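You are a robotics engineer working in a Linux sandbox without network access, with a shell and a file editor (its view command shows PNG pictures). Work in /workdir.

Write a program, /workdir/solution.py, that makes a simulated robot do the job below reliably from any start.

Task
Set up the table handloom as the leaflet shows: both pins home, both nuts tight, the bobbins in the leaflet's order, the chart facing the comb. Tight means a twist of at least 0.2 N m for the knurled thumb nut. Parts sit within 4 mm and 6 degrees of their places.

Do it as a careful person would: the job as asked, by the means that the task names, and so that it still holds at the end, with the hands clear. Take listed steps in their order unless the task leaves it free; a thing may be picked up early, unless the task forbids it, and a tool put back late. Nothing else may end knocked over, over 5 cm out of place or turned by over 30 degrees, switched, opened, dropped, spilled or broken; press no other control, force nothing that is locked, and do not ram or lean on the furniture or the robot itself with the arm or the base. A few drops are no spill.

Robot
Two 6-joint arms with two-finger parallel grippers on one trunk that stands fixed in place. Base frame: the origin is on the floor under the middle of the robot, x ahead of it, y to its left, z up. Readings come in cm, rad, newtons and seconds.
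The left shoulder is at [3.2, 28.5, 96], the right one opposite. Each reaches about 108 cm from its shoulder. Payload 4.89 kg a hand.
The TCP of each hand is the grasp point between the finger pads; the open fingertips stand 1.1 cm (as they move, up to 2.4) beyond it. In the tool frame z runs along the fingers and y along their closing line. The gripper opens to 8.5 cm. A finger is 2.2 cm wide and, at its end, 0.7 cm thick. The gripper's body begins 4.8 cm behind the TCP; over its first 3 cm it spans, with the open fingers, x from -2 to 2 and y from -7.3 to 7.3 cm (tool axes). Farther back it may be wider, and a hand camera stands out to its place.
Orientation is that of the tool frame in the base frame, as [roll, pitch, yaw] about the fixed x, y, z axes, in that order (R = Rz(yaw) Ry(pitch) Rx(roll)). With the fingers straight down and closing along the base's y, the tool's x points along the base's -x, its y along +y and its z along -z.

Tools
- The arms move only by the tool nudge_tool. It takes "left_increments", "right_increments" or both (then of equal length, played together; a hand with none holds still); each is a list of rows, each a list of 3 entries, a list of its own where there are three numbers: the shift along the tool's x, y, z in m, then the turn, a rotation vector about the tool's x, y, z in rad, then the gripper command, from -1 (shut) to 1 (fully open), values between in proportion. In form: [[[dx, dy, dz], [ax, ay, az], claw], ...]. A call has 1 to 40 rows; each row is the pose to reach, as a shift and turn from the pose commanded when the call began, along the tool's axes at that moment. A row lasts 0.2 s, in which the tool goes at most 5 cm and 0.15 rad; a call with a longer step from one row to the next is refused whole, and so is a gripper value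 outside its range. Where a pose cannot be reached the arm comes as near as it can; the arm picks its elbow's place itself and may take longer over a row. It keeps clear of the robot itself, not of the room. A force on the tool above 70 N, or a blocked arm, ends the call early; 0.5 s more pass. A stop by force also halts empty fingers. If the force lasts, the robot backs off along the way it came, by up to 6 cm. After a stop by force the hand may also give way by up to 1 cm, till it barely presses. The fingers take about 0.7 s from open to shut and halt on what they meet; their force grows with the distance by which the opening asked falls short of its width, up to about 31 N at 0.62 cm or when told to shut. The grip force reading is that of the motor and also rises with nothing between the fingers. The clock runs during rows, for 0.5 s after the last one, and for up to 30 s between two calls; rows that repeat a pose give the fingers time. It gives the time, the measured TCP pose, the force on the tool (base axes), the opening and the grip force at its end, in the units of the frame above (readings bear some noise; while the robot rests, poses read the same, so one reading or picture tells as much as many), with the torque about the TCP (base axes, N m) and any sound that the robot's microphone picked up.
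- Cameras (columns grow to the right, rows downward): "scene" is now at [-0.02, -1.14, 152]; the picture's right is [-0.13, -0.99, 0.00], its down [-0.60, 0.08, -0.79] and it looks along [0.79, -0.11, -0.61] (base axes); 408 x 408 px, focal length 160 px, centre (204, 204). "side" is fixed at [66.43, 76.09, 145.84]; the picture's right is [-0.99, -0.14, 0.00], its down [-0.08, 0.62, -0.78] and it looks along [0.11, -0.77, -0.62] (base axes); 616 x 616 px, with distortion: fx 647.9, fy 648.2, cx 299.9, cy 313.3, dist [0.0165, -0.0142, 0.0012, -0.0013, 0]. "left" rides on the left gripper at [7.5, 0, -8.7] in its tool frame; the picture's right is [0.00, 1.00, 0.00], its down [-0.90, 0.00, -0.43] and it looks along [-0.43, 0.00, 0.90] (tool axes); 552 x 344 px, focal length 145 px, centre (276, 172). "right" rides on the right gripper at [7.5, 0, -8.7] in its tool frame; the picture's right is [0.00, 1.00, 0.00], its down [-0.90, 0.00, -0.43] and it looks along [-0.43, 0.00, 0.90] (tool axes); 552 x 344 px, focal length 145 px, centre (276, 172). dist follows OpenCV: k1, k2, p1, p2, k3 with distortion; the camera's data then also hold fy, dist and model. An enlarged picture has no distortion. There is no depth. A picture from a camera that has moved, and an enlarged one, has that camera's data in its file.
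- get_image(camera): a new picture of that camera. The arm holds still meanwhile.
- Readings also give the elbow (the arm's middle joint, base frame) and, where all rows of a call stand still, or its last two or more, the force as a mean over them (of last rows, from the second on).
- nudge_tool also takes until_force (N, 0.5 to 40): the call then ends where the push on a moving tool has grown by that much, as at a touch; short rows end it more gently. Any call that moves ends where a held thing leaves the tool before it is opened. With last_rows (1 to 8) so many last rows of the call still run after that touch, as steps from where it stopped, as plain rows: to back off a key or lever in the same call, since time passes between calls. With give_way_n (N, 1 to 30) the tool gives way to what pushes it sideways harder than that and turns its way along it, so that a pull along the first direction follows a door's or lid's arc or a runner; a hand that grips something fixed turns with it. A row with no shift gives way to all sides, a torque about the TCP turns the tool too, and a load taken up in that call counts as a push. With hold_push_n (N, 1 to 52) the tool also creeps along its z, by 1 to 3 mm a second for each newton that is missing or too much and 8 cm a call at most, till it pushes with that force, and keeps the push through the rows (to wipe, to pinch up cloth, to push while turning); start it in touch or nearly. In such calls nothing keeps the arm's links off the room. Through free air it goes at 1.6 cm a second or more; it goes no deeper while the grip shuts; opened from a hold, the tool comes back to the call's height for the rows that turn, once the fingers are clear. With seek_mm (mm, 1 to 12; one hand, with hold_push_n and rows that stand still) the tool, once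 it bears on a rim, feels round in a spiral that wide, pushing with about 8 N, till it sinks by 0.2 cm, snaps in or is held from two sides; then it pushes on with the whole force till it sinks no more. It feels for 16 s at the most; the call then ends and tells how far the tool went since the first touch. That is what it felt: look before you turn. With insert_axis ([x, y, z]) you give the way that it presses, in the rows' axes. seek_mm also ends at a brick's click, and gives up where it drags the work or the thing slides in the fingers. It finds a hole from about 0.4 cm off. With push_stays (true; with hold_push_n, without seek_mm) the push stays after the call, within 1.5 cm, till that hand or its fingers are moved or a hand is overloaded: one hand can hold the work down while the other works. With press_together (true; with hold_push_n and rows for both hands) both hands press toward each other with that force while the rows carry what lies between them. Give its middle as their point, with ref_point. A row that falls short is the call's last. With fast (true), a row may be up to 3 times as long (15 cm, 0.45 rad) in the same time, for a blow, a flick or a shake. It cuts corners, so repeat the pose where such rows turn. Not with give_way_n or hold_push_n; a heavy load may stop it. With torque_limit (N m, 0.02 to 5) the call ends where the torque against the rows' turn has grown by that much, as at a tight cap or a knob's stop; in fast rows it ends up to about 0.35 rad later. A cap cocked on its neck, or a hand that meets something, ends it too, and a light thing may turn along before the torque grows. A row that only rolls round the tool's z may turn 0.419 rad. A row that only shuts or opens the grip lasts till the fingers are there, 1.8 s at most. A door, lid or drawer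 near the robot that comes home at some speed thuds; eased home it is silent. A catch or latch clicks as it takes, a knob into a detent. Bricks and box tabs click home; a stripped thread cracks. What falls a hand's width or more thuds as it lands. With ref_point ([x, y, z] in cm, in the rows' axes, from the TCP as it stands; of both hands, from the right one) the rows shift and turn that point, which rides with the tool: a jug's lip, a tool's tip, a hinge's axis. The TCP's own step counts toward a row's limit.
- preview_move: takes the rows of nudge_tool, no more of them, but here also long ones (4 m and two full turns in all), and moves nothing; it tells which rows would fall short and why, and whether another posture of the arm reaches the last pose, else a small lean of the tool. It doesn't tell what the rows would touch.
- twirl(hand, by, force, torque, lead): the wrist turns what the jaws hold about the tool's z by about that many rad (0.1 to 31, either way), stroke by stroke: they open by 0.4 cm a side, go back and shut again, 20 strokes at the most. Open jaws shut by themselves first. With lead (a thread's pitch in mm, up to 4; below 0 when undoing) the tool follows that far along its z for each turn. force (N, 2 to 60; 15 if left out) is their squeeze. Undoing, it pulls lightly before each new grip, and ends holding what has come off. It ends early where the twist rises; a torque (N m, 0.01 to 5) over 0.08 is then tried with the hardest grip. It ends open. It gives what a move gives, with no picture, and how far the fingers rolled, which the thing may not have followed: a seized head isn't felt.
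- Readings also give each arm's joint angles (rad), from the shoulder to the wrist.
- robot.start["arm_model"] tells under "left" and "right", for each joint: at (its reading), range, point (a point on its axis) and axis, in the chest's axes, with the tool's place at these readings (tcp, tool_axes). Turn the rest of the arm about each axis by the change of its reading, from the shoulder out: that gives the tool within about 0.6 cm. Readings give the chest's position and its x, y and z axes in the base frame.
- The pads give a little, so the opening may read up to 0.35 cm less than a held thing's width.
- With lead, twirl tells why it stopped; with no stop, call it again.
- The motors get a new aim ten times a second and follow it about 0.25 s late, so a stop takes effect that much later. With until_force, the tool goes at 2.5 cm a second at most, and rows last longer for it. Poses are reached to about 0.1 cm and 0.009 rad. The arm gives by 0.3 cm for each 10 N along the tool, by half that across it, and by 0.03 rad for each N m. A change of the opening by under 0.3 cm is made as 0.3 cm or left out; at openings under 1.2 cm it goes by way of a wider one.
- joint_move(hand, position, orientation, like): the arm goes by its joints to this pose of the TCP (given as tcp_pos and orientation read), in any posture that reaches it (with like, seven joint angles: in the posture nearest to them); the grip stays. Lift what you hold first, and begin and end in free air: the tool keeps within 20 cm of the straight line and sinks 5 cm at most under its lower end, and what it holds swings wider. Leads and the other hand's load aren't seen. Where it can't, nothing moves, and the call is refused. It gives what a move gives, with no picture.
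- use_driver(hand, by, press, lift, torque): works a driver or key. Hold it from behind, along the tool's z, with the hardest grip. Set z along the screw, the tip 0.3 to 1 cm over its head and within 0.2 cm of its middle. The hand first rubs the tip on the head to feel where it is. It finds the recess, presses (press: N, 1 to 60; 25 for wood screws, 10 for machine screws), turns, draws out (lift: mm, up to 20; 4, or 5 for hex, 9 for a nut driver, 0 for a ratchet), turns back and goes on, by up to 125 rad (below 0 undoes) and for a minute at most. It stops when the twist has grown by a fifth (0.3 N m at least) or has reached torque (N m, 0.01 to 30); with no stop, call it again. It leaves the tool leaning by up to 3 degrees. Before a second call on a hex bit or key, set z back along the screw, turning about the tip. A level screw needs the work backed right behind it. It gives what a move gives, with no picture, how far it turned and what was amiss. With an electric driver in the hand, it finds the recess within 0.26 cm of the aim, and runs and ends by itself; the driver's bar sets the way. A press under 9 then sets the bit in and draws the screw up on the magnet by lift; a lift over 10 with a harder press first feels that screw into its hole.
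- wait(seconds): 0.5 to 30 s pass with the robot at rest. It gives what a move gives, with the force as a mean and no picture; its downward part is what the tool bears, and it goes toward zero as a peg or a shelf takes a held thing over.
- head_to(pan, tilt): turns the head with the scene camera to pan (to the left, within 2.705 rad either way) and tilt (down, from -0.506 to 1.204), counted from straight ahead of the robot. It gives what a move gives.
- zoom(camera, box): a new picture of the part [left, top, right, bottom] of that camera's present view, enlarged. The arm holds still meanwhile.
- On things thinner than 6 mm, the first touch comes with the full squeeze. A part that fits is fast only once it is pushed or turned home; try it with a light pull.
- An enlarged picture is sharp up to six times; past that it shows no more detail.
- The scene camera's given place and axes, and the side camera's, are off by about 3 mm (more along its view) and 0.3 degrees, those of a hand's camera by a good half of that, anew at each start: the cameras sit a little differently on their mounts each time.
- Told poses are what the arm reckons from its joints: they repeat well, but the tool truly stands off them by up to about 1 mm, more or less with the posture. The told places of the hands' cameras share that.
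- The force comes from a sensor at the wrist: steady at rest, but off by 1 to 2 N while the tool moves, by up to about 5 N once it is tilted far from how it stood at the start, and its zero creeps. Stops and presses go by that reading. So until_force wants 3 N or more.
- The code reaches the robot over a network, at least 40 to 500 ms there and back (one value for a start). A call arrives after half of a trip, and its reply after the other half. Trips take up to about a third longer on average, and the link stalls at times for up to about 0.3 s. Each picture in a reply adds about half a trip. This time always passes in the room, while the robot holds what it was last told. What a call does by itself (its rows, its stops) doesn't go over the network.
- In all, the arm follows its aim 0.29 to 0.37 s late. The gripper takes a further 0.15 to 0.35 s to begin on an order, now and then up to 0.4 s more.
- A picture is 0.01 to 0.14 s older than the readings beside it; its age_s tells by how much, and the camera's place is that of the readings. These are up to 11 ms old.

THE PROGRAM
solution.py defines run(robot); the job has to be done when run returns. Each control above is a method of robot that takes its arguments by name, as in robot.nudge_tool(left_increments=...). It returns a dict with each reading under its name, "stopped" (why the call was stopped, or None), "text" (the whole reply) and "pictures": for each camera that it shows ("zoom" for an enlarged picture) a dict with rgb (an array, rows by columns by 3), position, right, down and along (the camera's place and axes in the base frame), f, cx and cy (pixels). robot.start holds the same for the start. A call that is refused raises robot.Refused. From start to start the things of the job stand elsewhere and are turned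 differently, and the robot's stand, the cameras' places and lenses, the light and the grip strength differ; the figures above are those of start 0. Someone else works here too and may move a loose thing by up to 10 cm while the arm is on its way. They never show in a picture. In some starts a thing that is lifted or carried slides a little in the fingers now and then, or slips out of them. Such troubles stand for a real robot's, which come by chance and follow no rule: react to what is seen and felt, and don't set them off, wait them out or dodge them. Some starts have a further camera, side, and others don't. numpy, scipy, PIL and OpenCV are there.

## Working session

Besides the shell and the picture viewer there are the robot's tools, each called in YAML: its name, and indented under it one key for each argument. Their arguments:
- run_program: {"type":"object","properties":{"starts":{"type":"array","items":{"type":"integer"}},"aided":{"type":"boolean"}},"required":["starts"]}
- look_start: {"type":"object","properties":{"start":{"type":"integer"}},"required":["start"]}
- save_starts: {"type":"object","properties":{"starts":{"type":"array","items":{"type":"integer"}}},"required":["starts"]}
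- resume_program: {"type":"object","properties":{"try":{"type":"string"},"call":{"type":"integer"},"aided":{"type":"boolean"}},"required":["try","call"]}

Start 0 reads:
time_s: 0.0
left_tcp_pos: [62.25, 16.78, 102.38]
left_orientation: [-3.142, 0.0, 3.14]
left_contact_force: [0.0, 0.0, 0.0]
left_wrist_torque: [0.0, 0.0, 0.0]
left_finger_gap: 8.53
left_finger_force: 0.0
left_joint angles: [0.202, 0.293, 0.0, 1.539, 1.833, 1.571, 0.201]
left_elbow: [17.92, 38.82, 136.71]
right_tcp_pos: [55.87, -33.62, 109.99]
right_orientation: [3.142, 0.0, -3.141]
right_contact_force: [0.0, 0.0, 0.0]
right_wrist_torque: [0.0, 0.0, 0.0]
right_finger_gap: 8.53
right_finger_force: 0.1
right_joint angles: [-0.101, -0.003, 0.0, 1.684, 1.681, 1.571, -0.101]
right_elbow: [5.88, -41.29, 138.51]
chest position: [0.01, 0.0, 95.99]
chest axes: [[1.0, -0.0004, 0.0], [0.0004, 1.0, 0.0], [0.0, 0.0, 1.0]]
head pan, tilt: [-0.133, 0.656]
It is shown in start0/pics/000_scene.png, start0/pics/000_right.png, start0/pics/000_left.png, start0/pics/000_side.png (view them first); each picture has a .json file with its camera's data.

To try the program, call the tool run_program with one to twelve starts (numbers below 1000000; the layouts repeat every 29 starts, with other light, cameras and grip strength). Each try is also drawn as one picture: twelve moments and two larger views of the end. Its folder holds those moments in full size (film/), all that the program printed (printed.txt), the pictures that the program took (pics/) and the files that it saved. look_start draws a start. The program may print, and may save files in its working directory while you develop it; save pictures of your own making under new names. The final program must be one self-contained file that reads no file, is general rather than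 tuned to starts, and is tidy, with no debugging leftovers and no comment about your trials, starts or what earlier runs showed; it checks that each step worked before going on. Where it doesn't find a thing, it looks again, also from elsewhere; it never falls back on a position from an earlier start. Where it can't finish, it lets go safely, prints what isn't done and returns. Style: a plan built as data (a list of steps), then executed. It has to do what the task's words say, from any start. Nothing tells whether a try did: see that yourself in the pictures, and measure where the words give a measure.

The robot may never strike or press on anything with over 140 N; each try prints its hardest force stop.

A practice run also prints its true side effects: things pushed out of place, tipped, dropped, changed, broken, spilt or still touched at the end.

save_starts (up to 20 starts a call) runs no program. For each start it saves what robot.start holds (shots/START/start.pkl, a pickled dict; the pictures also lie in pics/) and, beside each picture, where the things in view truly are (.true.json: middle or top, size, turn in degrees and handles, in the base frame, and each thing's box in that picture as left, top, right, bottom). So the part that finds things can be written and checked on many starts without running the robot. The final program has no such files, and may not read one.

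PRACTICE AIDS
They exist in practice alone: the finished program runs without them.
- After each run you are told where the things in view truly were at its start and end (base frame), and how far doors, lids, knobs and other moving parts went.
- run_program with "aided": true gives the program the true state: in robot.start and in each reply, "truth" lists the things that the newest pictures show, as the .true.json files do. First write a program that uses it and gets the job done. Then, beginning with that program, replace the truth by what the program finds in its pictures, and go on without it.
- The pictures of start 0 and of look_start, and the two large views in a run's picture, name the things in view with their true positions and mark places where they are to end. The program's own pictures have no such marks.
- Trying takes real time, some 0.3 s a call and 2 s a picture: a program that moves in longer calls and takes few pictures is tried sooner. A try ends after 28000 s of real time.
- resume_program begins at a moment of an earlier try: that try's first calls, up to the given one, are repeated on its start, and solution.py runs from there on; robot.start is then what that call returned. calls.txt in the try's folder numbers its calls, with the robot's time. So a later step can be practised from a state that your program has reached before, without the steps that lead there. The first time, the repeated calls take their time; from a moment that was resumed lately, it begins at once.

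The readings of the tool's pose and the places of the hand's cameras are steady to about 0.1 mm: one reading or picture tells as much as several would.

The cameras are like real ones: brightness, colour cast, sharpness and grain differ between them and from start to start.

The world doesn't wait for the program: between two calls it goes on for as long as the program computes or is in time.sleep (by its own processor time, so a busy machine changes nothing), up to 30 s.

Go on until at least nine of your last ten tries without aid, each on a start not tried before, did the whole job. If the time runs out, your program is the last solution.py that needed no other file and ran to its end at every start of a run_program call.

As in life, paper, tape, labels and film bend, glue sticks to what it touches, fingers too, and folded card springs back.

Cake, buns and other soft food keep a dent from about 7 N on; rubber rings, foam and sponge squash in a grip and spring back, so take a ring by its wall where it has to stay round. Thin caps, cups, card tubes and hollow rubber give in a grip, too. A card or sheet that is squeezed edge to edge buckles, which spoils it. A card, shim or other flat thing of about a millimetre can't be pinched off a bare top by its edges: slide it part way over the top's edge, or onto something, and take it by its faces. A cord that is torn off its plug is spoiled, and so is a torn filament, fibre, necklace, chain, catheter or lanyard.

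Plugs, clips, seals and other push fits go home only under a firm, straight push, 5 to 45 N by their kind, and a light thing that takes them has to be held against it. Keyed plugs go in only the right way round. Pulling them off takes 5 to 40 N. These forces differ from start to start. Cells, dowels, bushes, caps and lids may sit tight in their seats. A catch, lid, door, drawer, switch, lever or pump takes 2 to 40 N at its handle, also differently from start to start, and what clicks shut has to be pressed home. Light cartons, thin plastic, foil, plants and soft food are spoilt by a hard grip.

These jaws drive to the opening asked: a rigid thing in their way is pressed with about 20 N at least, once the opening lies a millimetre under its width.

```bash
cd /workdir; ls -laR . | head -50; for f in start0/pics/*.json; do echo $f; cat $f; echo; done; nproc; free -g; python3 --version
```

```text
.:
total 16
drwxr-xr-x  4 agent agent 4096 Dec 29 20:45 .
drwxr-xr-x 22 root  root  4096 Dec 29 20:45 ..
drwxr-xr-x  2 agent agent 4096 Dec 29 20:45 pics
drwxr-xr-x  3 agent agent 4096 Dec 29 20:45 start0

./pics:
total 8
drwxr-xr-x 2 agent agent 4096 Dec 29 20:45 .
drwxr-xr-x 4 agent agent 4096 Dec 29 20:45 ..

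./start0:
total 12
drwxr-xr-x 3 agent agent 4096 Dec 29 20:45 .
drwxr-xr-x 4 agent agent 4096 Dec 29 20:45 ..
drwxr-xr-x 2 agent agent 4096 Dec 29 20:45 pics

./start0/pics:
total 1564
drwxr-xr-x 2 agent agent   4096 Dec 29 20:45 .
drwxr-xr-x 3 agent agent   4096 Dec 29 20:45 ..
-rw-r--r-- 1 agent agent    191 Jan  1  1970 000_left.json
-rw-r--r-- 1 agent agent 333758 Jan  1  1970 000_left.png
-rw-r--r-- 1 agent agent    192 Jan  1  1970 000_right.json
-rw-r--r-- 1 agent agent 311924 Jan  1  1970 000_right.png
-rw-r--r-- 1 agent agent    196 Jan  1  1970 000_scene.json
-rw-r--r-- 1 agent agent 262267 Jan  1  1970 000_scene.png
-rw-r--r-- 1 agent agent    274 Jan  1  1970 000_side.json
-rw-r--r-- 1 agent agent 656583 Jan  1  1970 000_side.png
start0/pics/000_left.json
{"position": [54.68, 16.85, 111.1], "right": [0.0022, 1.0, -0.0], "down": [0.9022, -0.0019, 0.4313], "along": [0.4313, -0.0009, -0.9022], "f": 144.8, "cx": 276.0, "cy": 172.0, "age_s": 0.044}
start0/pics/000_right.json
{"position": [48.46, -33.59, 118.74], "right": [0.0011, 1.0, 0.0005], "down": [0.9026, -0.0012, 0.4306], "along": [0.4306, -0.0, -0.9026], "f": 144.8, "cx": 276.0, "cy": 172.0, "age_s": 0.045}
start0/pics/000_scene.json
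{"position": [-0.02, -1.14, 152.0], "right": [-0.1326, -0.9912, 0.0], "down": [-0.6041, 0.0808, -0.7928], "along": [0.7858, -0.1051, -0.6095], "f": 160.4, "cx": 204.0, "cy": 204.0, "age_s": 0.044}
start0/pics/000_side.json
{"position": [66.43, 76.09, 145.84], "right": [-0.9908, -0.1355, 0.0], "down": [-0.0845, 0.6175, -0.782], "along": [0.106, -0.7748, -0.6232], "f": 647.9, "cx": 299.9, "cy": 313.3, "fy": 648.2, "dist": [0.0165, -0.0142, 0.0012, -0.0013, 0], "model": "radial", "age_s": 0.103}
2
               total        used        free      shared  buff/cache   available
Mem:               3           0           3           0           0           3
Swap:              0           0           0
Python 3.13.15
```

View /workdir/start0/pics/000_scene.png

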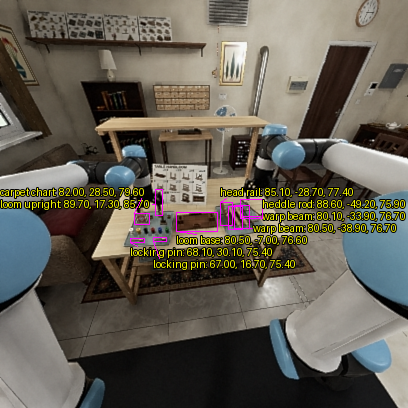

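View /workdir/start0/pics/000_side.png

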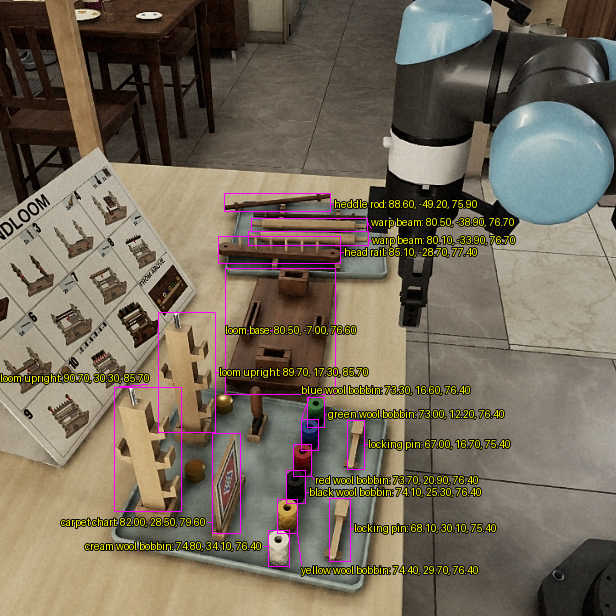

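View /workdir/start0/pics/000_left.png

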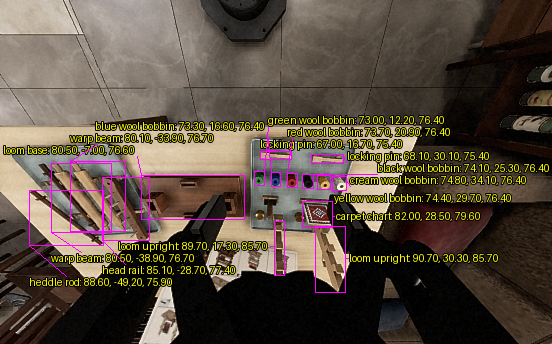

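View /workdir/start0/pics/000_right.png

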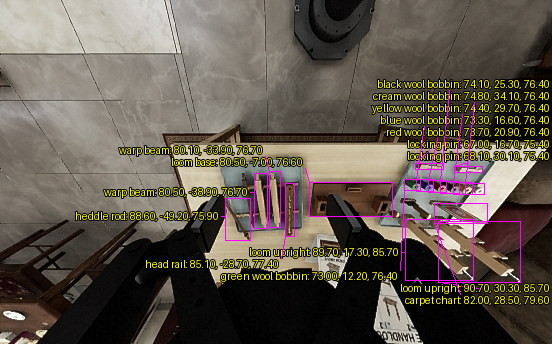

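save_starts:
  starts: [0,1,2,3,4,5,6,7,8,9,10,11,12,13,14,15,16,17,18,19]

```text
shots/0: start.pkl, pics/000_scene.true.json, pics/000_right.true.json, pics/000_left.true.json, pics/000_side.true.json
shots/1: start.pkl, pics/000_scene.true.json, pics/000_right.true.json, pics/000_left.true.json, pics/000_side.true.json
shots/2: start.pkl, pics/000_scene.true.json, pics/000_right.true.json, pics/000_left.true.json, pics/000_side.true.json
shots/3: start.pkl, pics/000_scene.true.json, pics/000_right.true.json, pics/000_left.true.json, pics/000_side.true.json
shots/4: start.pkl, pics/000_scene.true.json, pics/000_right.true.json, pics/000_left.true.json, pics/000_side.true.json
shots/5: start.pkl, pics/000_scene.true.json, pics/000_right.true.json, pics/000_left.true.json, pics/000_side.true.json
shots/6: start.pkl, pics/000_scene.true.json, pics/000_right.true.json, pics/000_left.true.json, pics/000_side.true.json
shots/7: start.pkl, pics/000_scene.true.json, pics/000_right.true.json, pics/000_left.true.json, pics/000_side.true.json
shots/8: start.pkl, pics/000_scene.true.json, pics/000_right.true.json, pics/000_left.true.json, pics/000_side.true.json
shots/9: start.pkl, pics/000_scene.true.json, pics/000_right.true.json, pics/000_left.true.json, pics/000_side.true.json
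shots/10: start.pkl, pics/000_scene.true.json, pics/000_right.true.json, pics/000_left.true.json, pics/000_side.true.json
shots/11: start.pkl, pics/000_scene.true.json, pics/000_right.true.json, pics/000_left.true.json, pics/000_side.true.json
shots/12: start.pkl, pics/000_scene.true.json, pics/000_right.true.json, pics/000_left.true.json, pics/000_side.true.json
shots/13: start.pkl, pics/000_scene.true.json, pics/000_right.true.json, pics/000_left.true.json, pics/000_side.true.json
shots/14: start.pkl, pics/000_scene.true.json, pics/000_right.true.json, pics/000_left.true.json, pics/000_side.true.json
shots/15: start.pkl, pics/000_scene.true.json, pics/000_right.true.json, pics/000_left.true.json, pics/000_side.true.json
shots/16: start.pkl, pics/000_scene.true.json, pics/000_right.true.json, pics/000_left.true.json, pics/000_side.true.json
shots/17: start.pkl, pics/000_scene.true.json, pics/000_right.true.json, pics/000_left.true.json, pics/000_side.true.json
shots/18: start.pkl, pics/000_scene.true.json, pics/000_right.true.json, pics/000_left.true.json, pics/000_side.true.json
shots/19: start.pkl, pics/000_scene.true.json, pics/000_right.true.json, pics/000_left.true.json, pics/000_side.true.json
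```

save_starts:
  starts: [20,21,22,23,24,25,26,27,28,29,30,31,58,87]

```text
shots/20: start.pkl, pics/000_scene.true.json, pics/000_right.true.json, pics/000_left.true.json, pics/000_side.true.json
shots/21: start.pkl, pics/000_scene.true.json, pics/000_right.true.json, pics/000_left.true.json, pics/000_side.true.json
shots/22: start.pkl, pics/000_scene.true.json, pics/000_right.true.json, pics/000_left.true.json, pics/000_side.true.json
shots/23: start.pkl, pics/000_scene.true.json, pics/000_right.true.json, pics/000_left.true.json, pics/000_side.true.json
shots/24: start.pkl, pics/000_scene.true.json, pics/000_right.true.json, pics/000_left.true.json, pics/000_side.true.json
shots/25: start.pkl, pics/000_scene.true.json, pics/000_right.true.json, pics/000_left.true.json, pics/000_side.true.json
shots/26: start.pkl, pics/000_scene.true.json, pics/000_right.true.json, pics/000_left.true.json, pics/000_side.true.json
shots/27: start.pkl, pics/000_scene.true.json, pics/000_right.true.json, pics/000_left.true.json, pics/000_side.true.json
shots/28: start.pkl, pics/000_scene.true.json, pics/000_right.true.json, pics/000_left.true.json, pics/000_side.true.json
shots/29: start.pkl, pics/000_scene.true.json, pics/000_right.true.json, pics/000_left.true.json, pics/000_side.true.json
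shots/30: start.pkl, pics/000_scene.true.json, pics/000_right.true.json, pics/000_left.true.json, pics/000_side.true.json
shots/31: start.pkl, pics/000_scene.true.json, pics/000_right.true.json, pics/000_left.true.json, pics/000_side.true.json
shots/58: start.pkl, pics/000_scene.true.json, pics/000_right.true.json, pics/000_left.true.json, pics/000_side.true.json
shots/87: start.pkl, pics/000_scene.true.json, pics/000_right.true.json, pics/000_left.true.json, pics/000_side.true.json
```

```bash
cd /workdir; ls -R shots/0; cat shots/0/pics/000_side.true.json; echo; cat shots/0/pics/000_left.true.json; echo; python3 -c "
import pickle
s=pickle.load(open('shots/0/start.pkl','rb'))
for k,v in s.items():
    if k=='pictures':
        for c,p in v.items(): print(c,{a:(b if a!='rgb' else b.shape) for a,b in p.items()})
    else: print(k,repr(v))
"; pip list 2>/dev/null
```

```text
shots/0:
pics
start.pkl

shots/0/pics:
000_left.json
000_left.png
000_left.true.json
000_right.json
000_right.png
000_right.true.json
000_scene.json
000_scene.png
000_scene.true.json
000_side.json
000_side.png
000_side.true.json
{"time_s": 0.0, "things": [{"name": "loom base", "centre": [80.5, -7.0, 76.6], "size": [27.0, 14.4, 5.2], "yaw": -90.0, "tilt": 0, "foot_top_z": [74.0, 79.2], "box": [225, 268, 335, 394]}, {"name": "locking pin", "centre": [68.1, 30.1, 75.4], "size": [1.6, 8.0, 1.6], "yaw": -5.0, "tilt": 0, "foot_top_z": [74.6, 76.2], "box": [329, 498, 350, 561]}, {"name": "loom upright", "centre": [89.7, 17.3, 85.7], "size": [1.6, 6.6, 22.2], "yaw": -95.0, "tilt": 0, "foot_top_z": [74.6, 96.8], "box": [158, 312, 215, 432]}, {"name": "locking pin", "centre": [67.0, 16.7, 75.4], "size": [1.6, 8.0, 1.6], "yaw": -5.0, "tilt": 0, "foot_top_z": [74.6, 76.2], "box": [347, 420, 364, 469]}, {"name":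 "loom upright", "centre": [90.7, 30.3, 85.7], "size": [1.6, 6.6, 22.2], "yaw": -95.0, "tilt": 0, "foot_top_z": [74.6, 96.8], "box": [114, 387, 181, 511]}, {"name": "warp beam", "centre": [80.1, -33.9, 76.7], "size": [23.8, 2.2, 2.2], "yaw": 5.0, "tilt": 0, "foot_top_z": [75.6, 77.8], "box": [248, 231, 368, 245]}, {"name": "warp beam", "centre": [80.5, -38.9, 76.7], "size": [23.8, 2.2, 2.2], "yaw": 5.0, "tilt": 0, "foot_top_z": [75.6, 77.8], "box": [251, 218, 367, 231]}, {"name": "head rail", "centre": [85.1, -28.7, 77.4], "size": [24.1, 3.1, 3.6], "yaw": 1.0, "tilt": 0, "foot_top_z": [75.6, 79.2], "box": [218, 236, 340, 263]}, {"name": "heddle rod", "centre": [88.6, -49.2, 75.9], "size": [23.8, 1.8, 1.8], "yaw": -159.0, "tilt": 0, "foot_top_z": [75.0, 76.8], "box": [224, 193, 330, 211]}, {"name": "red wool bobbin", "centre": [73.7, 20.9, 76.4], "size": [2.4, 2.4, 3.6], "yaw": -95.0, "tilt": 0, "foot_top_z": [74.6, 78.2], "box": [293, 444, 311, 476]}, {"name": "blue wool bobbin", "centre": [73.3, 16.6, 76.4], "size": [2.4, 2.4, 3.6], "yaw": -95.0, "tilt": 0, "foot_top_z": [74.6, 78.2], "box": [301, 419, 318, 450]}, {"name": "yellow wool bobbin", "centre": [74.4, 29.7, 76.4], "size": [2.4, 2.4, 3.6], "yaw": -95.0, "tilt": 0, "foot_top_z": [74.6, 78.2], "box": [277, 499, 297, 533]}, {"name": "cream wool bobbin", "centre": [74.8, 34.1, 76.4], "size": [2.4, 2.4, 3.6], "yaw": -95.0, "tilt": 0, "foot_top_z": [74.6, 78.2], "box": [268, 530, 289, 566]}, {"name": "green wool bobbin", "centre": [73.0, 12.2, 76.4], "size": [2.4, 2.4, 3.6], "yaw": -95.0, "tilt": 0, "foot_top_z": [74.6, 78.2], "box": [307, 397, 324, 427]}, {"name": "black wool bobbin", "centre": [74.1, 25.3, 76.4], "size": [2.4, 2.4, 3.6], "yaw": -95.0, "tilt": 0, "foot_top_z": [74.6, 78.2], "box": [286, 470, 305, 503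]}, {"name": "carpet chart", "centre": [82.0, 28.5, 79.6], "size": [8.0, 0.4, 10.0], "yaw": -95.0, "tilt": 0, "foot_top_z": [74.6, 84.6], "box": [212, 433, 240, 533]}]}
{"time_s": 0.0, "things": [{"name": "loom base", "centre": [80.5, -7.0, 76.6], "size": [27.0, 14.4, 5.2], "yaw": -90.0, "tilt": 0, "foot_top_z": [74.0, 79.2], "box": [141, 175, 244, 219]}, {"name": "locking pin", "centre": [68.1, 30.1, 75.4], "size": [1.6, 8.0, 1.6], "yaw": -5.0, "tilt": 0, "foot_top_z": [74.6, 76.2], "box": [311, 154, 343, 163]}, {"name": "loom upright", "centre": [89.7, 17.3, 85.7], "size": [1.6, 6.6, 22.2], "yaw": -95.0, "tilt": 0, "foot_top_z": [74.6, 96.8], "box": [274, 221, 284, 275]}, {"name": "locking pin", "centre": [67.0, 16.7, 75.4], "size": [1.6, 8.0, 1.6], "yaw": -5.0, "tilt": 0, "foot_top_z": [74.6, 76.2], "box": [260, 151, 291, 159]}, {"name": "loom upright", "centre": [90.7, 30.3, 85.7], "size": [1.6, 6.6, 22.2], "yaw": -95.0, "tilt": 0, "foot_top_z": [74.6, 96.8], "box": [315, 226, 345, 292]}, {"name": "warp beam", "centre": [80.1, -33.9, 76.7], "size": [23.8, 2.2, 2.2], "yaw": 5.0, "tilt": 0, "foot_top_z": [75.6, 77.8], "box": [70, 161, 125, 231]}, {"name": "warp beam", "centre": [80.5, -38.9, 76.7], "size": [23.8, 2.2, 2.2], "yaw": 5.0, "tilt": 0, "foot_top_z": [75.6, 77.8], "box": [51, 163, 111, 232]}, {"name": "head rail", "centre": [85.1, -28.7, 77.4], "size": [24.1, 3.1, 3.6], "yaw": 1.0, "tilt": 0, "foot_top_z": [75.6, 79.2], "box": [102, 177, 149, 240]}, {"name": "heddle rod", "centre": [88.6, -49.2, 75.9], "size": [23.8, 1.8, 1.8], "yaw": -159.0, "tilt": 0, "foot_top_z": [75.0, 76.8], "box": [29, 190, 103, 245]}, {"name": "red wool bobbin", "centre": [73.7, 20.9, 76.4], "size": [2.4, 2.4, 3.6], "yaw": -95.0, "tilt": 0, "foot_top_z": [74.6, 78.2], "box": [287, 173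, 297, 187]}, {"name": "blue wool bobbin", "centre": [73.3, 16.6, 76.4], "size": [2.4, 2.4, 3.6], "yaw": -95.0, "tilt": 0, "foot_top_z": [74.6, 78.2], "box": [271, 172, 280, 186]}, {"name": "yellow wool bobbin", "centre": [74.4, 29.7, 76.4], "size": [2.4, 2.4, 3.6], "yaw": -95.0, "tilt": 0, "foot_top_z": [74.6, 78.2], "box": [317, 175, 330, 189]}, {"name": "cream wool bobbin", "centre": [74.8, 34.1, 76.4], "size": [2.4, 2.4, 3.6], "yaw": -95.0, "tilt": 0, "foot_top_z": [74.6, 78.2], "box": [332, 176, 346, 190]}, {"name": "green wool bobbin", "centre": [73.0, 12.2, 76.4], "size": [2.4, 2.4, 3.6], "yaw": -95.0, "tilt": 0, "foot_top_z": [74.6, 78.2], "box": [254, 171, 264, 185]}, {"name": "black wool bobbin", "centre": [74.1, 25.3, 76.4], "size": [2.4, 2.4, 3.6], "yaw": -95.0, "tilt": 0, "foot_top_z": [74.6, 78.2], "box": [302, 174, 313, 188]}, {"name": "carpet chart", "centre": [82.0, 28.5, 79.6], "size": [8.0, 0.4, 10.0], "yaw": -95.0, "tilt": 0, "foot_top_z": [74.6, 84.6], "box": [302, 201, 332, 227]}]}
stopped None
text 'time_s: 0.0\nleft_tcp_pos: [62.25, 16.78, 102.38]\nleft_orientation: [-3.142, 0.0, 3.14]\nleft_contact_force: [0.0, 0.0, 0.0]\nleft_wrist_torque: [0.0, 0.0, 0.0]\nleft_finger_gap: 8.53\nleft_finger_force: 0.0\nleft_joint angles: [0.202, 0.293, 0.0, 1.539, 1.833, 1.571, 0.201]\nleft_elbow: [17.92, 38.82, 136.71]\nright_tcp_pos: [55.87, -33.62, 109.99]\nright_orientation: [3.142, 0.0, -3.141]\nright_contact_force: [0.0, 0.0, 0.0]\nright_wrist_torque: [0.0, 0.0, 0.0]\nright_finger_gap: 8.53\nright_finger_force: 0.1\nright_joint angles: [-0.101, -0.003, 0.0, 1.684, 1.681, 1.571, -0.101]\nright_elbow: [5.88, -41.29, 138.51]\nchest position: [0.01, 0.0, 95.99]\nchest axes: [[1.0, -0.0004, 0.0], [0.0004, 1.0, 0.0], [0.0, 0.0, 1.0]]\nhead pan, tilt: [-0.133, 0.656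]'
time_s 0.0
left_tcp_pos [62.25, 16.78, 102.38]
left_orientation [-3.142, 0.0, 3.14]
left_contact_force [0.0, 0.0, 0.0]
left_wrist_torque [0.0, 0.0, 0.0]
left_finger_gap 8.53
left_finger_force 0.0
left_joint angles [0.202, 0.293, 0.0, 1.539, 1.833, 1.571, 0.201]
left_elbow [17.92, 38.82, 136.71]
right_tcp_pos [55.87, -33.62, 109.99]
right_orientation [3.142, 0.0, -3.141]
right_contact_force [0.0, 0.0, 0.0]
right_wrist_torque [0.0, 0.0, 0.0]
right_finger_gap 8.53
right_finger_force 0.1
right_joint angles [-0.101, -0.003, 0.0, 1.684, 1.681, 1.571, -0.101]
right_elbow [5.88, -41.29, 138.51]
chest position [0.01, 0.0, 95.99]
chest axes [[1.0, -0.0004, 0.0], [0.0004, 1.0, 0.0], [0.0, 0.0, 1.0]]
head pan, tilt [-0.133, 0.656]
scene {'position': array([-2.00e-02, -1.14e+00,  1.52e+02]), 'right': array([-0.1326, -0.9912,  0.    ]), 'down': array([-0.6041,  0.0808, -0.7928]), 'along': array([ 0.7858, -0.1051, -0.6095]), 'f': 160.4, 'cx': 204.0, 'cy': 204.0, 'age_s': 0.044, 'rgb': (408, 408, 3)}
right {'position': array([ 48.46, -33.59, 118.74]), 'right': array([1.1e-03, 1.0e+00, 5.0e-04]), 'down': array([ 0.9026, -0.0012,  0.4306]), 'along': array([ 0.4306, -0.    , -0.9026]), 'f': 144.8, 'cx': 276.0, 'cy': 172.0, 'age_s': 0.045, 'rgb': (344, 552, 3)}
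left {'position': array([ 54.68,  16.85, 111.1 ]), 'right': array([ 0.0022,  1.    , -0.    ]), 'down': array([ 0.9022, -0.0019,  0.4313]), 'along': array([ 4.313e-01, -9.000e-04, -9.022e-01]), 'f': 144.8, 'cx': 276.0, 'cy': 172.0, 'age_s': 0.044, 'rgb': (344, 552, 3)}
side {'position': array([ 66.43,  76.09, 145.84]), 'right': array([-0.9908, -0.1355,  0.    ]), 'down': array([-0.0845,  0.6175, -0.782 ]), 'along': array([ 0.106 , -0.7748, -0.6232]), 'f': 647.9, 'cx': 299.9, 'cy': 313.3, 'fy': 648.2, 'dist': array([ 0.0165, -0.0142,  0.0012, -0.0013,  0.    ]), 'model': 'radial', 'age_s': 0.103, 'rgb': (616, 616, 3)}
arm_model {'left': {'at': [0.20176, 0.29252, 0.0, 1.53903, 1.83225, 1.5701, 0.20089], 'range': [[-2.96706, 2.96706], [-1.65806, 1.95477], [0.0, 0.0], [0.03491, 2.86234], [-1.15192, 4.76475], [-2.96706, 2.96706], [-3.05433, 3.05433]], 'point': [[6.0, 42.0, 0.0], [3.23, 28.48, 0.0], [3.23, 28.48, 0.0], [17.87, 38.86, 40.69], [54.98, 31.27, 30.58], [52.43, 18.82, 30.58], [62.23, 16.81, 20.59]], 'axis': [[0.0, 0.0, -1.0], [0.2004, 0.9797, 0.0], [0.0, 0.0, 0.0], [0.2004, 0.9797, 0.0], [-0.2004, -0.9797, 0.0], [0.9797, -0.2004, 0.0006], [-0.0004, 0.0008, 1.0]], 'slides': [False, False, False, False, False, False, False], 'tcp': [62.24, 16.8, 6.38], 'tool_axes': [[-1.0, 0.0009, -0.0004], [0.0009, 1.0, -0.0008], [0.0004, -0.0008, -1.0]]}, 'right': {'at': [-0.10053, -0.00419, 0.0, 1.68477, 1.68005, 1.57097, -0.10053], 'range': [[-2.96706, 2.96706], [-1.65806, 1.95477], [0.0, 0.0], [0.03491, 2.86234], [-1.15192, 4.76475], [-2.96706, 2.96706], [-3.05433, 3.05433]], 'point': [[6.0, -42.0, 0.0], [7.39, -28.27, 0.0], [7.39, -28.27, 0.0], [5.89, -41.29, 42.5], [44.66, -45.2, 38.2], [45.93, -32.56, 38.2], [55.88, -33.57, 28.2]], 'axis': [[0.0, 0.0, 1.0], [0.1004, 0.9949, 0.0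], [0.0, 0.0, 0.0], [0.1004, 0.9949, 0.0], [-0.1004, -0.9949, 0.0], [-0.9949, 0.1004, 0.0004], [-0.0005, -0.0001, -1.0]], 'slides': [False, False, False, False, False, False, False], 'tcp': [55.87, -33.57, 14.0], 'tool_axes': [[-1.0, 0.0, 0.0005], [0.0, 1.0, -0.0001], [-0.0005, -0.0001, -1.0]]}}
```

```bash
cd /workdir; grep -E "==|loom base" dev/summ.txt; cut -d'[' -f1 dev/summ.txt | grep -v == | sort | uniq -c
```

```text
== 0 ['scene', 'right', 'left', 'side'] [62.25, 16.78, 102.38] [55.87, -33.62, 109.99] [0.01, 0.0, 95.99] [-0.133, 0.656]
    loom base [80.5, -7.0, 76.6] [27.0, 14.4, 5.2] -90.0 0 [74.0, 79.2] 
== 1 ['scene', 'right', 'left', 'side'] [71.59, 35.39, 102.42] [52.08, -20.79, 109.47] [-0.0, -0.01, 95.99] [-0.049, 0.6]
    loom base [86.2, -2.0, 76.6] [27.0, 14.4, 5.2] -86.0 0 [74.0, 79.2] 
== 2 ['scene', 'right', 'left', 'side'] [62.12, 26.19, 106.38] [57.3, -21.34, 106.69] [-0.01, -0.01, 96.0] [-0.045, 0.714]
    loom base [85.3, -2.0, 76.6] [27.0, 14.4, 5.2] -91.0 0 [74.0, 79.2] 
== 3 ['scene', 'right', 'left', 'side'] [61.08, 22.66, 103.58] [65.78, -27.74, 107.29] [0.01, 0.0, 96.02] [-0.082, 0.593]
    loom base [75.0, -3.6, 76.6] [27.0, 14.4, 5.2] -102.0 0 [74.0, 79.2] 
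== 4 ['scene', 'right', 'left', 'side'] [60.19, 27.74, 109.78] [52.98, -18.35, 104.79] [-0.0, -0.0, 95.99] [0.005, 0.538]
    loom base [85.8, 2.8, 76.6] [27.0, 14.4, 5.2] -90.0 0 [74.0, 79.2] 
== 5 ['scene', 'right', 'left', 'side'] [53.6, 16.32, 108.46] [58.17, -30.33, 101.45] [-0.01, 0.0, 95.99] [-0.094, 0.543]
    loom base [79.9, -8.3, 76.6] [27.0, 14.4, 5.2] -94.0 0 [74.0, 79.2] 
== 6 ['scene', 'right', 'left', 'side'] [53.08, 18.1, 104.3] [61.76, -36.35, 111.32] [0.0, 0.0, 95.99] [-0.063, 0.745]
    loom base [72.0, -6.4, 76.6] [27.0, 14.4, 5.2] -95.0 0 [74.0, 79.2] 
== 7 ['scene', 'right', 'left', 'side'] [62.72, 26.64, 107.78] [57.63, -17.99, 105.71] [-0.01, 0.0, 95.99] [-0.08, 0.599]
    loom base [73.3, 3.6, 76.6] [27.0, 14.4, 5.2] -88.0 0 [74.0, 79.2] 
== 8 ['scene', 'right', 'left', 'side'] [63.66, 41.62, 111.01] [54.67, -12.15, 108.41] [-0.02, 0.0, 95.98] [-0.021, 0.771]
    loom base [79.0, 7.8, 76.6] [27.0, 14.4, 5.2] -85.0 0 [74.0, 79.2] 
== 9 ['scene', 'right', 'left', 'side'] [53.08, 17.98, 103.98] [70.79, -33.48, 102.66] [-0.01, 0.01, 95.99] [-0.021, 0.719]
    loom base [83.3, -8.3, 76.6] [27.0, 14.4, 5.2] -85.0 0 [74.0, 79.2] 
== 10 ['scene', 'right', 'left', 'side'] [54.07, 14.78, 103.32] [50.66, -39.3, 105.76] [-0.0, 0.0, 95.99] [-0.208, 0.925]
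    loom base [78.0, -11.0, 76.6] [27.0, 14.4, 5.2] -92.0 0 [74.0, 79.2] 
== 11 ['scene', 'right', 'left', 'side'] [59.7, 26.46, 101.91] [62.9, -23.48, 103.62] [0.0, 0.01, 96.01] [-0.054, 0.731]
    loom base [76.1, -1.3, 76.6] [27.0, 14.4, 5.2] -99.0 0 [74.0, 79.2] 
== 12 ['scene', 'right', 'left', 'side'] [51.83, 21.39, 103.78] [67.21, -30.84, 108.39] [0.0, 0.01, 96.01] [-0.106, 0.665]
    loom base [80.3, -6.6, 76.6] [27.0, 14.4, 5.2] -90.0 0 [74.0, 79.2] 
== 13 ['scene', 'right', 'left', 'side'] [52.07, 20.75, 111.02] [55.15, -24.35, 107.65] [0.0, -0.01, 96.01] [-0.155, 0.696]
    loom base [72.0, -7.0, 76.6] [27.0, 14.4, 5.2] -80.0 0 [74.0, 79.2] 
== 14 ['scene', 'right', 'left', 'side'] [52.54, 19.47, 111.04] [57.16, -26.6, 111.44] [-0.01, -0.01, 95.98] [-0.058, 0.672]
    loom base [76.8, 2.9, 76.6] [27.0, 14.4, 5.2] -90.0 0 [74.0, 79.2] 
== 15 ['scene', 'right', 'left', 'side'] [52.47, 19.71, 108.29] [57.06, -24.3, 106.49] [0.01, 0.0, 95.99] [-0.129, 0.548]
    loom base [83.0, -3.6, 76.6] [27.0, 14.4, 5.2] -93.0 0 [74.0, 79.2] 
== 16 ['scene', 'right', 'left', 'side'] [53.89, 15.31, 107.47] [66.3, -36.64, 101.57] [0.0, 0.0, 96.0] [-0.14, 0.562]
    loom base [86.7, -8.9, 76.6] [27.0, 14.4, 5.2] -94.0 0 [74.0, 79.2] 
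== 17 ['scene', 'right', 'left', 'side'] [52.91, 18.5, 103.82] [53.06, -40.33, 111.31] [-0.0, 0.01, 96.01] [-0.086, 0.843]
    loom base [77.1, -11.0, 76.6] [27.0, 14.4, 5.2] -90.0 0 [74.0, 79.2] 
== 18 ['scene', 'right', 'left', 'side'] [58.64, 28.8, 110.98] [49.33, -26.63, 110.58] [-0.0, 0.0, 96.0] [-0.012, 0.642]
    loom base [79.0, -2.2, 76.6] [27.0, 14.4, 5.2] -80.0 0 [74.0, 79.2] 
== 19 ['scene', 'right', 'left', 'side'] [58.23, 22.78, 102.42] [58.53, -31.75, 110.11] [-0.0, 0.0, 96.01] [-0.033, 0.56]
    loom base [85.3, -1.6, 76.6] [27.0, 14.4, 5.2] -90.0 0 [74.0, 79.2] 
== 20 ['scene', 'right', 'left', 'side'] [53.82, 15.58, 101.96] [71.42, -36.03, 101.55] [0.0, 0.02, 95.99] [-0.042, 0.761]
    loom base [75.5, -2.0, 76.6] [27.0, 14.4, 5.2] -90.0 0 [74.0, 79.2] 
== 21 ['scene', 'right', 'left', 'side'] [54.9, 11.18, 112.16] [54.7, -35.56, 101.92] [0.0, 0.0, 96.0] [-0.105, 0.576]
    loom base [88.7, -12.4, 76.6] [27.0, 14.4, 5.2] -92.0 0 [74.0, 79.2] 
== 22 ['scene', 'right', 'left', 'side'] [60.39, 27.22, 109.93] [53.3, -27.38, 108.71] [-0.01, 0.0, 95.99] [-0.072, 0.698]
    loom base [79.3, -1.5, 76.6] [27.0, 14.4, 5.2] -84.0 0 [74.0, 79.2] 
== 23 ['scene', 'right', 'left', 'side'] [61.49, 19.6, 106.49] [70.34, -35.62, 102.06] [0.01, -0.03, 96.01] [-0.126, 0.648]
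    loom base [88.9, -12.6, 76.6] [27.0, 14.4, 5.2] -87.0 0 [74.0, 79.2] 
== 24 ['scene', 'right', 'left', 'side'] [62.61, 27.65, 102.18] [52.57, -19.36, 110.49] [0.0, 0.01, 95.98] [0.023, 0.834]
    loom base [74.4, 2.2, 76.6] [27.0, 14.4, 5.2] -92.0 0 [74.0, 79.2] 
== 25 ['scene', 'right', 'left', 'side'] [56.26, 21.75, 109.41] [49.89, -25.65, 107.14] [0.0, -0.0, 95.99] [-0.058, 0.817]
    loom base [80.5, -2.0, 76.6] [27.0, 14.4, 5.2] -90.0 0 [74.0, 79.2] 
== 26 ['scene', 'right', 'left', 'side'] [66.22, 39.71, 109.51] [54.57, -12.96, 107.24] [-0.0, 0.01, 96.0] [0.026, 0.834]
    loom base [72.8, 6.6, 76.6] [27.0, 14.4, 5.2] -92.0 0 [74.0, 79.2] 
== 27 ['scene', 'right', 'left', 'side'] [52.46, 28.93, 101.88] [56.1, -23.22, 103.66] [-0.01, -0.01, 95.98] [-0.01, 0.785]
    loom base [79.6, 3.9, 76.6] [27.0, 14.4, 5.2] -93.0 0 [74.0, 79.2] 
== 28 ['scene', 'right', 'left', 'side'] [64.47, 18.97, 107.79] [56.89, -23.82, 110.6] [0.0, 0.02, 96.01] [-0.051, 0.581]
    loom base [73.7, -2.1, 76.6] [27.0, 14.4, 5.2] -92.0 0 [74.0, 79.2] 
== 29 ['scene', 'right', 'left', 'side'] [54.31, 14.0, 103.04] [69.61, -28.48, 102.13] [-0.01, -0.02, 96.0] [-0.105, 0.735]
    loom base [80.5, -7.0, 76.6] [27.0, 14.4, 5.2] -90.0 0 [74.0, 79.2] 
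== 30 ['scene', 'right', 'left', 'side'] [51.43, 22.23, 106.26] [61.26, -24.12, 102.39] [0.0, 0.0, 96.01] [-0.033, 0.721]
    loom base [86.2, -2.0, 76.6] [27.0, 14.4, 5.2] -86.0 0 [74.0, 79.2] 
== 31 ['scene', 'right', 'left', 'side'] [60.5, 24.29, 107.43] [52.73, -18.83, 112.01] [0.01, 0.02, 96.0] [-0.119, 0.702]
    loom base [85.3, -2.0, 76.6] [27.0, 14.4, 5.2] -91.0 0 [74.0, 79.2] 
== 58 ['scene', 'right', 'left', 'side'] [54.35, 13.65, 107.5] [63.84, -28.76, 107.97] [-0.0, 0.01, 96.0] [-0.148, 0.621]
    loom base [80.5, -7.0, 76.6] [27.0, 14.4, 5.2] -90.0 0 [74.0, 79.2] 
== 87 ['scene', 'right', 'left', 'side'] [57.73, 17.89, 101.33] [62.26, -29.32, 108.77] [0.0, 0.0, 96.0] [0.0, 0.738]
    loom base [80.5, -7.0, 76.6] [27.0, 14.4, 5.2] -90.0 0 [74.0, 79.2] 
     34     black wool bobbin 
     34     blue wool bobbin 
     34     carpet chart 
     34     cream wool bobbin 
     34     green wool bobbin 
     34     head rail 
     34     heddle rod 
     68     locking pin 
     34     loom base 
     68     loom upright 
     34     red wool bobbin 
     68     warp beam 
     34     yellow wool bobbin 
```

```bash
cd /workdir; grep -E "==|rail|rod|beam" dev/summ.txt | sed 's/\[.scene.*//' | head -145 | sed 's/\[23.8, 2.2, 2.2\]//; s/\[24.1, 3.1, 3.6\]//; s/\[23.8, 1.8, 1.8\]//'
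cat > dev/mont.py <<'E'
import sys
from PIL import Image, ImageDraw
def mont(files,out,cols,scale=1.0,labels=None,crop=None):
    ims=[Image.open(f).convert('RGB') if isinstance(f,str) else Image.fromarray(f) for f in files]
    if crop: ims=[i.crop(crop) for i in ims]
    ims=[i.resize((int(i.width*scale),int(i.height*scale)),Image.LANCZOS) for i in ims]
    w=max(i.width for i in ims);h=max(i.height for i in ims)
    rows=(len(ims)+cols-1)//cols
    M=Image.new('RGB',(w*cols,h*rows))
    for k,i in enumerate(ims):
        if labels: ImageDraw.Draw(i).text((3,3),str(labels[k]),fill=(255,255,0))
        M.paste(i,((k%cols)*w,(k//cols)*h))
    M.save(out)
if __name__=='__main__':
    out,cols,scale=sys.argv[1],int(sys.argv[2]),float(sys.argv[3])
    fs=sys.argv[4:]
    mont(fs,out,cols,scale,[f[-30:] for f in fs])
E
python3 dev/mont.py v/a.png 3 1 shots/{1,2,3,4,5,6}/pics/000_side.png
```

```text
== 0 
    head rail [85.1, -28.7, 77.4]  1.0 0 [75.6, 79.2] 
    heddle rod [88.6, -49.2, 75.9]  -159.0 0 [75.0, 76.8] 
    warp beam [80.1, -33.9, 76.7]  5.0 0 [75.6, 77.8] 
    warp beam [80.5, -38.9, 76.7]  5.0 0 [75.6, 77.8] 
== 1 
    head rail [87.0, -22.8, 77.4]  -169.0 0 [75.6, 79.2] 
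    heddle rod [82.5, -42.2, 76.1]  -3.0 0 [75.2, 77.0] 
    warp beam [81.7, -50.4, 75.1]  -179.0 0 [74.0, 76.2] 
    warp beam [82.9, -33.8, 76.7]  -3.0 0 [75.6, 77.8] 
== 2 
    head rail [80.6, -22.1, 77.4]  1.0 0 [75.6, 79.2] 
    heddle rod [85.0, -46.0, 75.6]  170.0 93 [73.8, 77.4] 
    warp beam [80.6, -28.1, 76.7]  1.0 0 [75.6, 77.8] 
    warp beam [80.7, -33.1, 76.7]  1.0 0 [75.6, 77.8] 
== 3 
    head rail [76.5, -24.3, 77.4]  -166.0 8 [75.1, 79.7] 
    heddle rod [76.2, -46.6, 76.1]  3.0 0 [75.2, 77.0] 
    warp beam [75.4, -33.1, 76.7]  3.0 0 [75.6, 77.8] 
    warp beam [75.7, -38.1, 76.7]  3.0 0 [75.6, 77.8] 
== 4 
    head rail [77.9, -18.8, 77.4]  -1.0 0 [75.6, 79.2] 
    heddle rod [78.4, -47.8, 75.4]  -147.0 3 [73.9, 76.8] 
    warp beam [77.7, -29.8, 76.7]  -1.0 0 [75.6, 77.8] 
    warp beam [83.1, -24.8, 76.7]  -1.0 3 [75.0, 78.4] 
== 5 
    head rail [71.8, -30.0, 77.4]  -8.0 1 [75.3, 79.4] 
    heddle rod [75.8, -53.9, 75.6]  -177.0 135 [73.5, 77.7] 
    warp beam [78.5, -41.0, 76.7]  -4.0 0 [75.6, 77.8] 
    warp beam [78.8, -36.1, 76.7]  -4.0 0 [75.6, 77.8] 
== 6 
    head rail [75.8, -26.5, 77.4]  0.0 0 [75.6, 79.2] 
    heddle rod [75.7, -46.0, 76.1]  0.0 0 [75.2, 77.0] 
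    warp beam [73.2, -52.7, 75.1]  169.0 0 [74.0, 76.2] 
    warp beam [75.8, -37.5, 76.7]  0.0 0 [75.6, 77.8] 
== 7 
    head rail [77.6, -15.0, 76.3]  33.0 146 [73.2, 79.3] 
    heddle rod [73.4, -46.1, 75.4]  -126.0 4 [73.8, 77.1] 
    warp beam [74.6, -23.1, 76.7]  4.0 0 [75.6, 77.8] 
    warp beam [74.8, -28.1, 76.7]  3.0 0 [75.6, 77.8] 
== 8 
    head rail [80.0, -13.3, 77.4]  -5.0 0 [75.6, 79.2] 
    heddle rod [68.2, -41.9, 75.5]  -145.0 23 [73.6, 77.3] 
    warp beam [74.0, -25.6, 76.7]  -8.0 0 [75.6, 77.8] 
    warp beam [74.7, -20.6, 76.7]  -8.0 0 [75.6, 77.8] 
== 9 
    head rail [87.3, -29.1, 77.4]  -1.0 0 [75.6, 79.2] 
    heddle rod [92.1, -54.1, 75.5]  -20.0 17 [73.6, 77.4] 
    warp beam [87.1, -40.1, 76.7]  -1.0 0 [75.6, 77.8] 
    warp beam [87.2, -35.1, 76.7]  -1.0 0 [75.6, 77.8] 
== 10 
    head rail [72.5, -31.1, 77.4]  0.0 0 [75.6, 79.2] 
    heddle rod [72.4, -50.6, 76.1]  0.0 0 [75.2, 77.0] 
    warp beam [72.4, -42.1, 76.7]  0.0 0 [75.6, 77.8] 
    warp beam [72.5, -37.1, 76.7]  0.0 0 [75.6, 77.8] 
== 11 
    head rail [73.2, -21.0, 77.4]  172.0 0 [75.6, 79.2] 
    heddle rod [73.4, -42.0, 76.1]  3.0 0 [75.2, 77.0] 
    warp beam [72.7, -28.5, 76.7]  3.0 0 [75.6, 77.8] 
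    warp beam [77.9, -51.6, 75.1]  -9.0 0 [74.0, 76.2] 
== 12 
    head rail [79.4, -28.0, 77.4]  -1.0 0 [75.6, 79.2] 
    heddle rod [80.5, -56.3, 74.9]  -2.0 0 [74.0, 75.8] 
    warp beam [79.2, -39.0, 76.7]  -1.0 0 [75.6, 77.8] 
    warp beam [79.3, -34.0, 76.7]  -1.0 0 [75.6, 77.8] 
== 13 
    head rail [74.5, -28.0, 77.4]  0.0 0 [75.6, 79.2] 
    heddle rod [74.5, -47.5, 76.1]  0.0 0 [75.2, 77.0] 
    warp beam [74.5, -39.0, 76.7]  0.0 0 [75.6, 77.8] 
    warp beam [75.6, -55.8, 75.1]  -9.0 0 [74.0, 76.2] 
== 14 
    head rail [78.6, -17.8, 77.4]  1.0 0 [75.6, 79.2] 
    heddle rod [79.3, -46.9, 74.9]  17.0 0 [74.0, 75.8] 
    warp beam [78.8, -23.8, 76.7]  1.0 0 [75.6, 77.8] 
    warp beam [78.9, -28.8, 76.7]  1.0 0 [75.6, 77.8] 
== 15 
    head rail [78.8, -22.2, 77.4]  5.0 0 [75.6, 79.2] 
    heddle rod [74.0, -50.2, 74.9]  -170.0 0 [74.0, 75.8] 
    warp beam [74.5, -34.0, 76.7]  0.0 0 [75.6, 77.8] 
    warp beam [74.5, -29.0, 76.7]  0.0 0 [75.6, 77.8] 
== 16 
    head rail [78.0, -29.7, 77.4]  1.0 0 [75.6, 79.2] 
    heddle rod [78.3, -49.2, 76.1]  1.0 0 [75.2, 77.0] 
    warp beam [78.1, -35.7, 76.7]  1.0 0 [75.6, 77.8] 
    warp beam [78.2, -40.7, 76.7]  1.0 0 [75.6, 77.8] 
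== 17 
    head rail [73.5, -29.5, 77.4]  -2.0 7 [75.4, 79.4] 
    heddle rod [77.1, -60.1, 74.9]  175.0 0 [74.0, 75.8] 
    warp beam [77.4, -43.4, 76.7]  -2.0 0 [75.6, 77.8] 
    warp beam [77.5, -38.4, 76.7]  -2.0 0 [75.6, 77.8] 
== 18 
    head rail [80.5, -22.1, 77.4]  -5.0 0 [75.6, 79.2] 
    heddle rod [74.5, -42.5, 76.1]  0.0 0 [75.2, 77.0] 
    warp beam [74.5, -34.0, 76.7]  0.0 0 [75.6, 77.8] 
    warp beam [74.5, -29.0, 76.7]  0.0 0 [75.6, 77.8] 
== 19 
    head rail [85.7, -21.7, 77.4]  -1.0 0 [75.6, 79.2] 
    heddle rod [82.1, -48.1, 74.9]  -177.0 0 [74.0, 75.8] 
    warp beam [85.5, -32.7, 76.7]  -1.0 0 [75.6, 77.8] 
    warp beam [85.6, -27.7, 76.7]  -1.0 0 [75.6, 77.8] 
== 20 
    head rail [73.8, -21.6, 77.4]  165.0 0 [75.6, 79.2] 
    heddle rod [75.0, -47.1, 74.9]  1.0 0 [74.0, 75.8] 
    warp beam [74.5, -34.0, 76.7]  0.0 0 [75.6, 77.8] 
    warp beam [74.5, -29.0, 76.7]  0.0 0 [75.6, 77.8] 
== 21 
    head rail [80.7, -33.4, 77.4]  -1.0 0 [75.6, 79.2] 
    heddle rod [78.7, -54.6, 76.1]  -4.0 16 [74.9, 77.2] 
    warp beam [80.5, -44.4, 76.7]  -1.0 0 [75.6, 77.8] 
    warp beam [80.6, -39.4, 76.7]  -1.0 0 [75.6, 77.8] 
== 22 
    head rail [79.3, -22.0, 77.4]  -2.0 0 [75.6, 79.2] 
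    heddle rod [78.5, -41.4, 76.1]  -2.0 0 [75.2, 77.0] 
    warp beam [78.9, -32.9, 76.7]  -2.0 0 [75.6, 77.8] 
    warp beam [79.1, -27.9, 76.7]  -2.0 0 [75.6, 77.8] 
== 23 
    head rail [79.8, -32.0, 77.4]  -9.0 0 [75.6, 79.2] 
    heddle rod [78.7, -53.5, 76.1]  -4.0 0 [75.2, 77.0] 
    warp beam [79.4, -45.0, 76.7]  -4.0 0 [75.6, 77.8] 
    warp beam [79.7, -40.0, 76.7]  -4.0 0 [75.6, 77.8] 
== 24 
    head rail [75.5, -18.5, 77.4]  -2.0 0 [75.6, 79.2] 
    heddle rod [80.9, -44.7, 74.9]  4.0 158 [73.7, 76.0] 
    warp beam [75.1, -29.5, 76.7]  -2.0 0 [75.6, 77.8] 
    warp beam [75.3, -24.5, 76.7]  -2.0 0 [75.6, 77.8] 
== 25 
    head rail [77.2, -20.4, 77.3]  2.0 8 [75.2, 79.5] 
    heddle rod [85.5, -49.0, 74.9]  176.0 23 [73.7, 76.0] 
    warp beam [78.5, -29.5, 76.7]  8.0 0 [75.6, 77.8] 
    warp beam [79.2, -34.5, 76.7]  8.0 0 [75.6, 77.8] 
== 26 
    head rail [72.6, -13.8, 77.4]  2.0 0 [75.6, 79.2] 
    heddle rod [82.2, -35.0, 76.0]  175.0 1 [74.9, 77.2] 
    warp beam [72.7, -19.8, 76.7]  2.0 0 [75.6, 77.8] 
    warp beam [75.0, -24.8, 76.7]  1.0 0 [75.6, 77.8] 
== 27 
    head rail [79.9, -17.2, 77.4]  -4.0 0 [75.6, 79.2] 
    heddle rod [78.6, -36.7, 76.1]  -4.0 0 [75.2, 77.0] 
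    warp beam [79.2, -28.2, 76.7]  -4.0 0 [75.6, 77.8] 
    warp beam [79.5, -23.2, 76.7]  -4.0 0 [75.6, 77.8] 
== 28 
    head rail [80.8, -20.7, 77.4]  -178.0 0 [75.6, 79.2] 
    heddle rod [74.5, -42.5, 76.1]  0.0 0 [75.2, 77.0] 
    warp beam [73.3, -51.7, 75.1]  -19.0 0 [74.0, 76.2] 
    warp beam [74.5, -29.0, 76.7]  0.0 0 [75.6, 77.8] 
```

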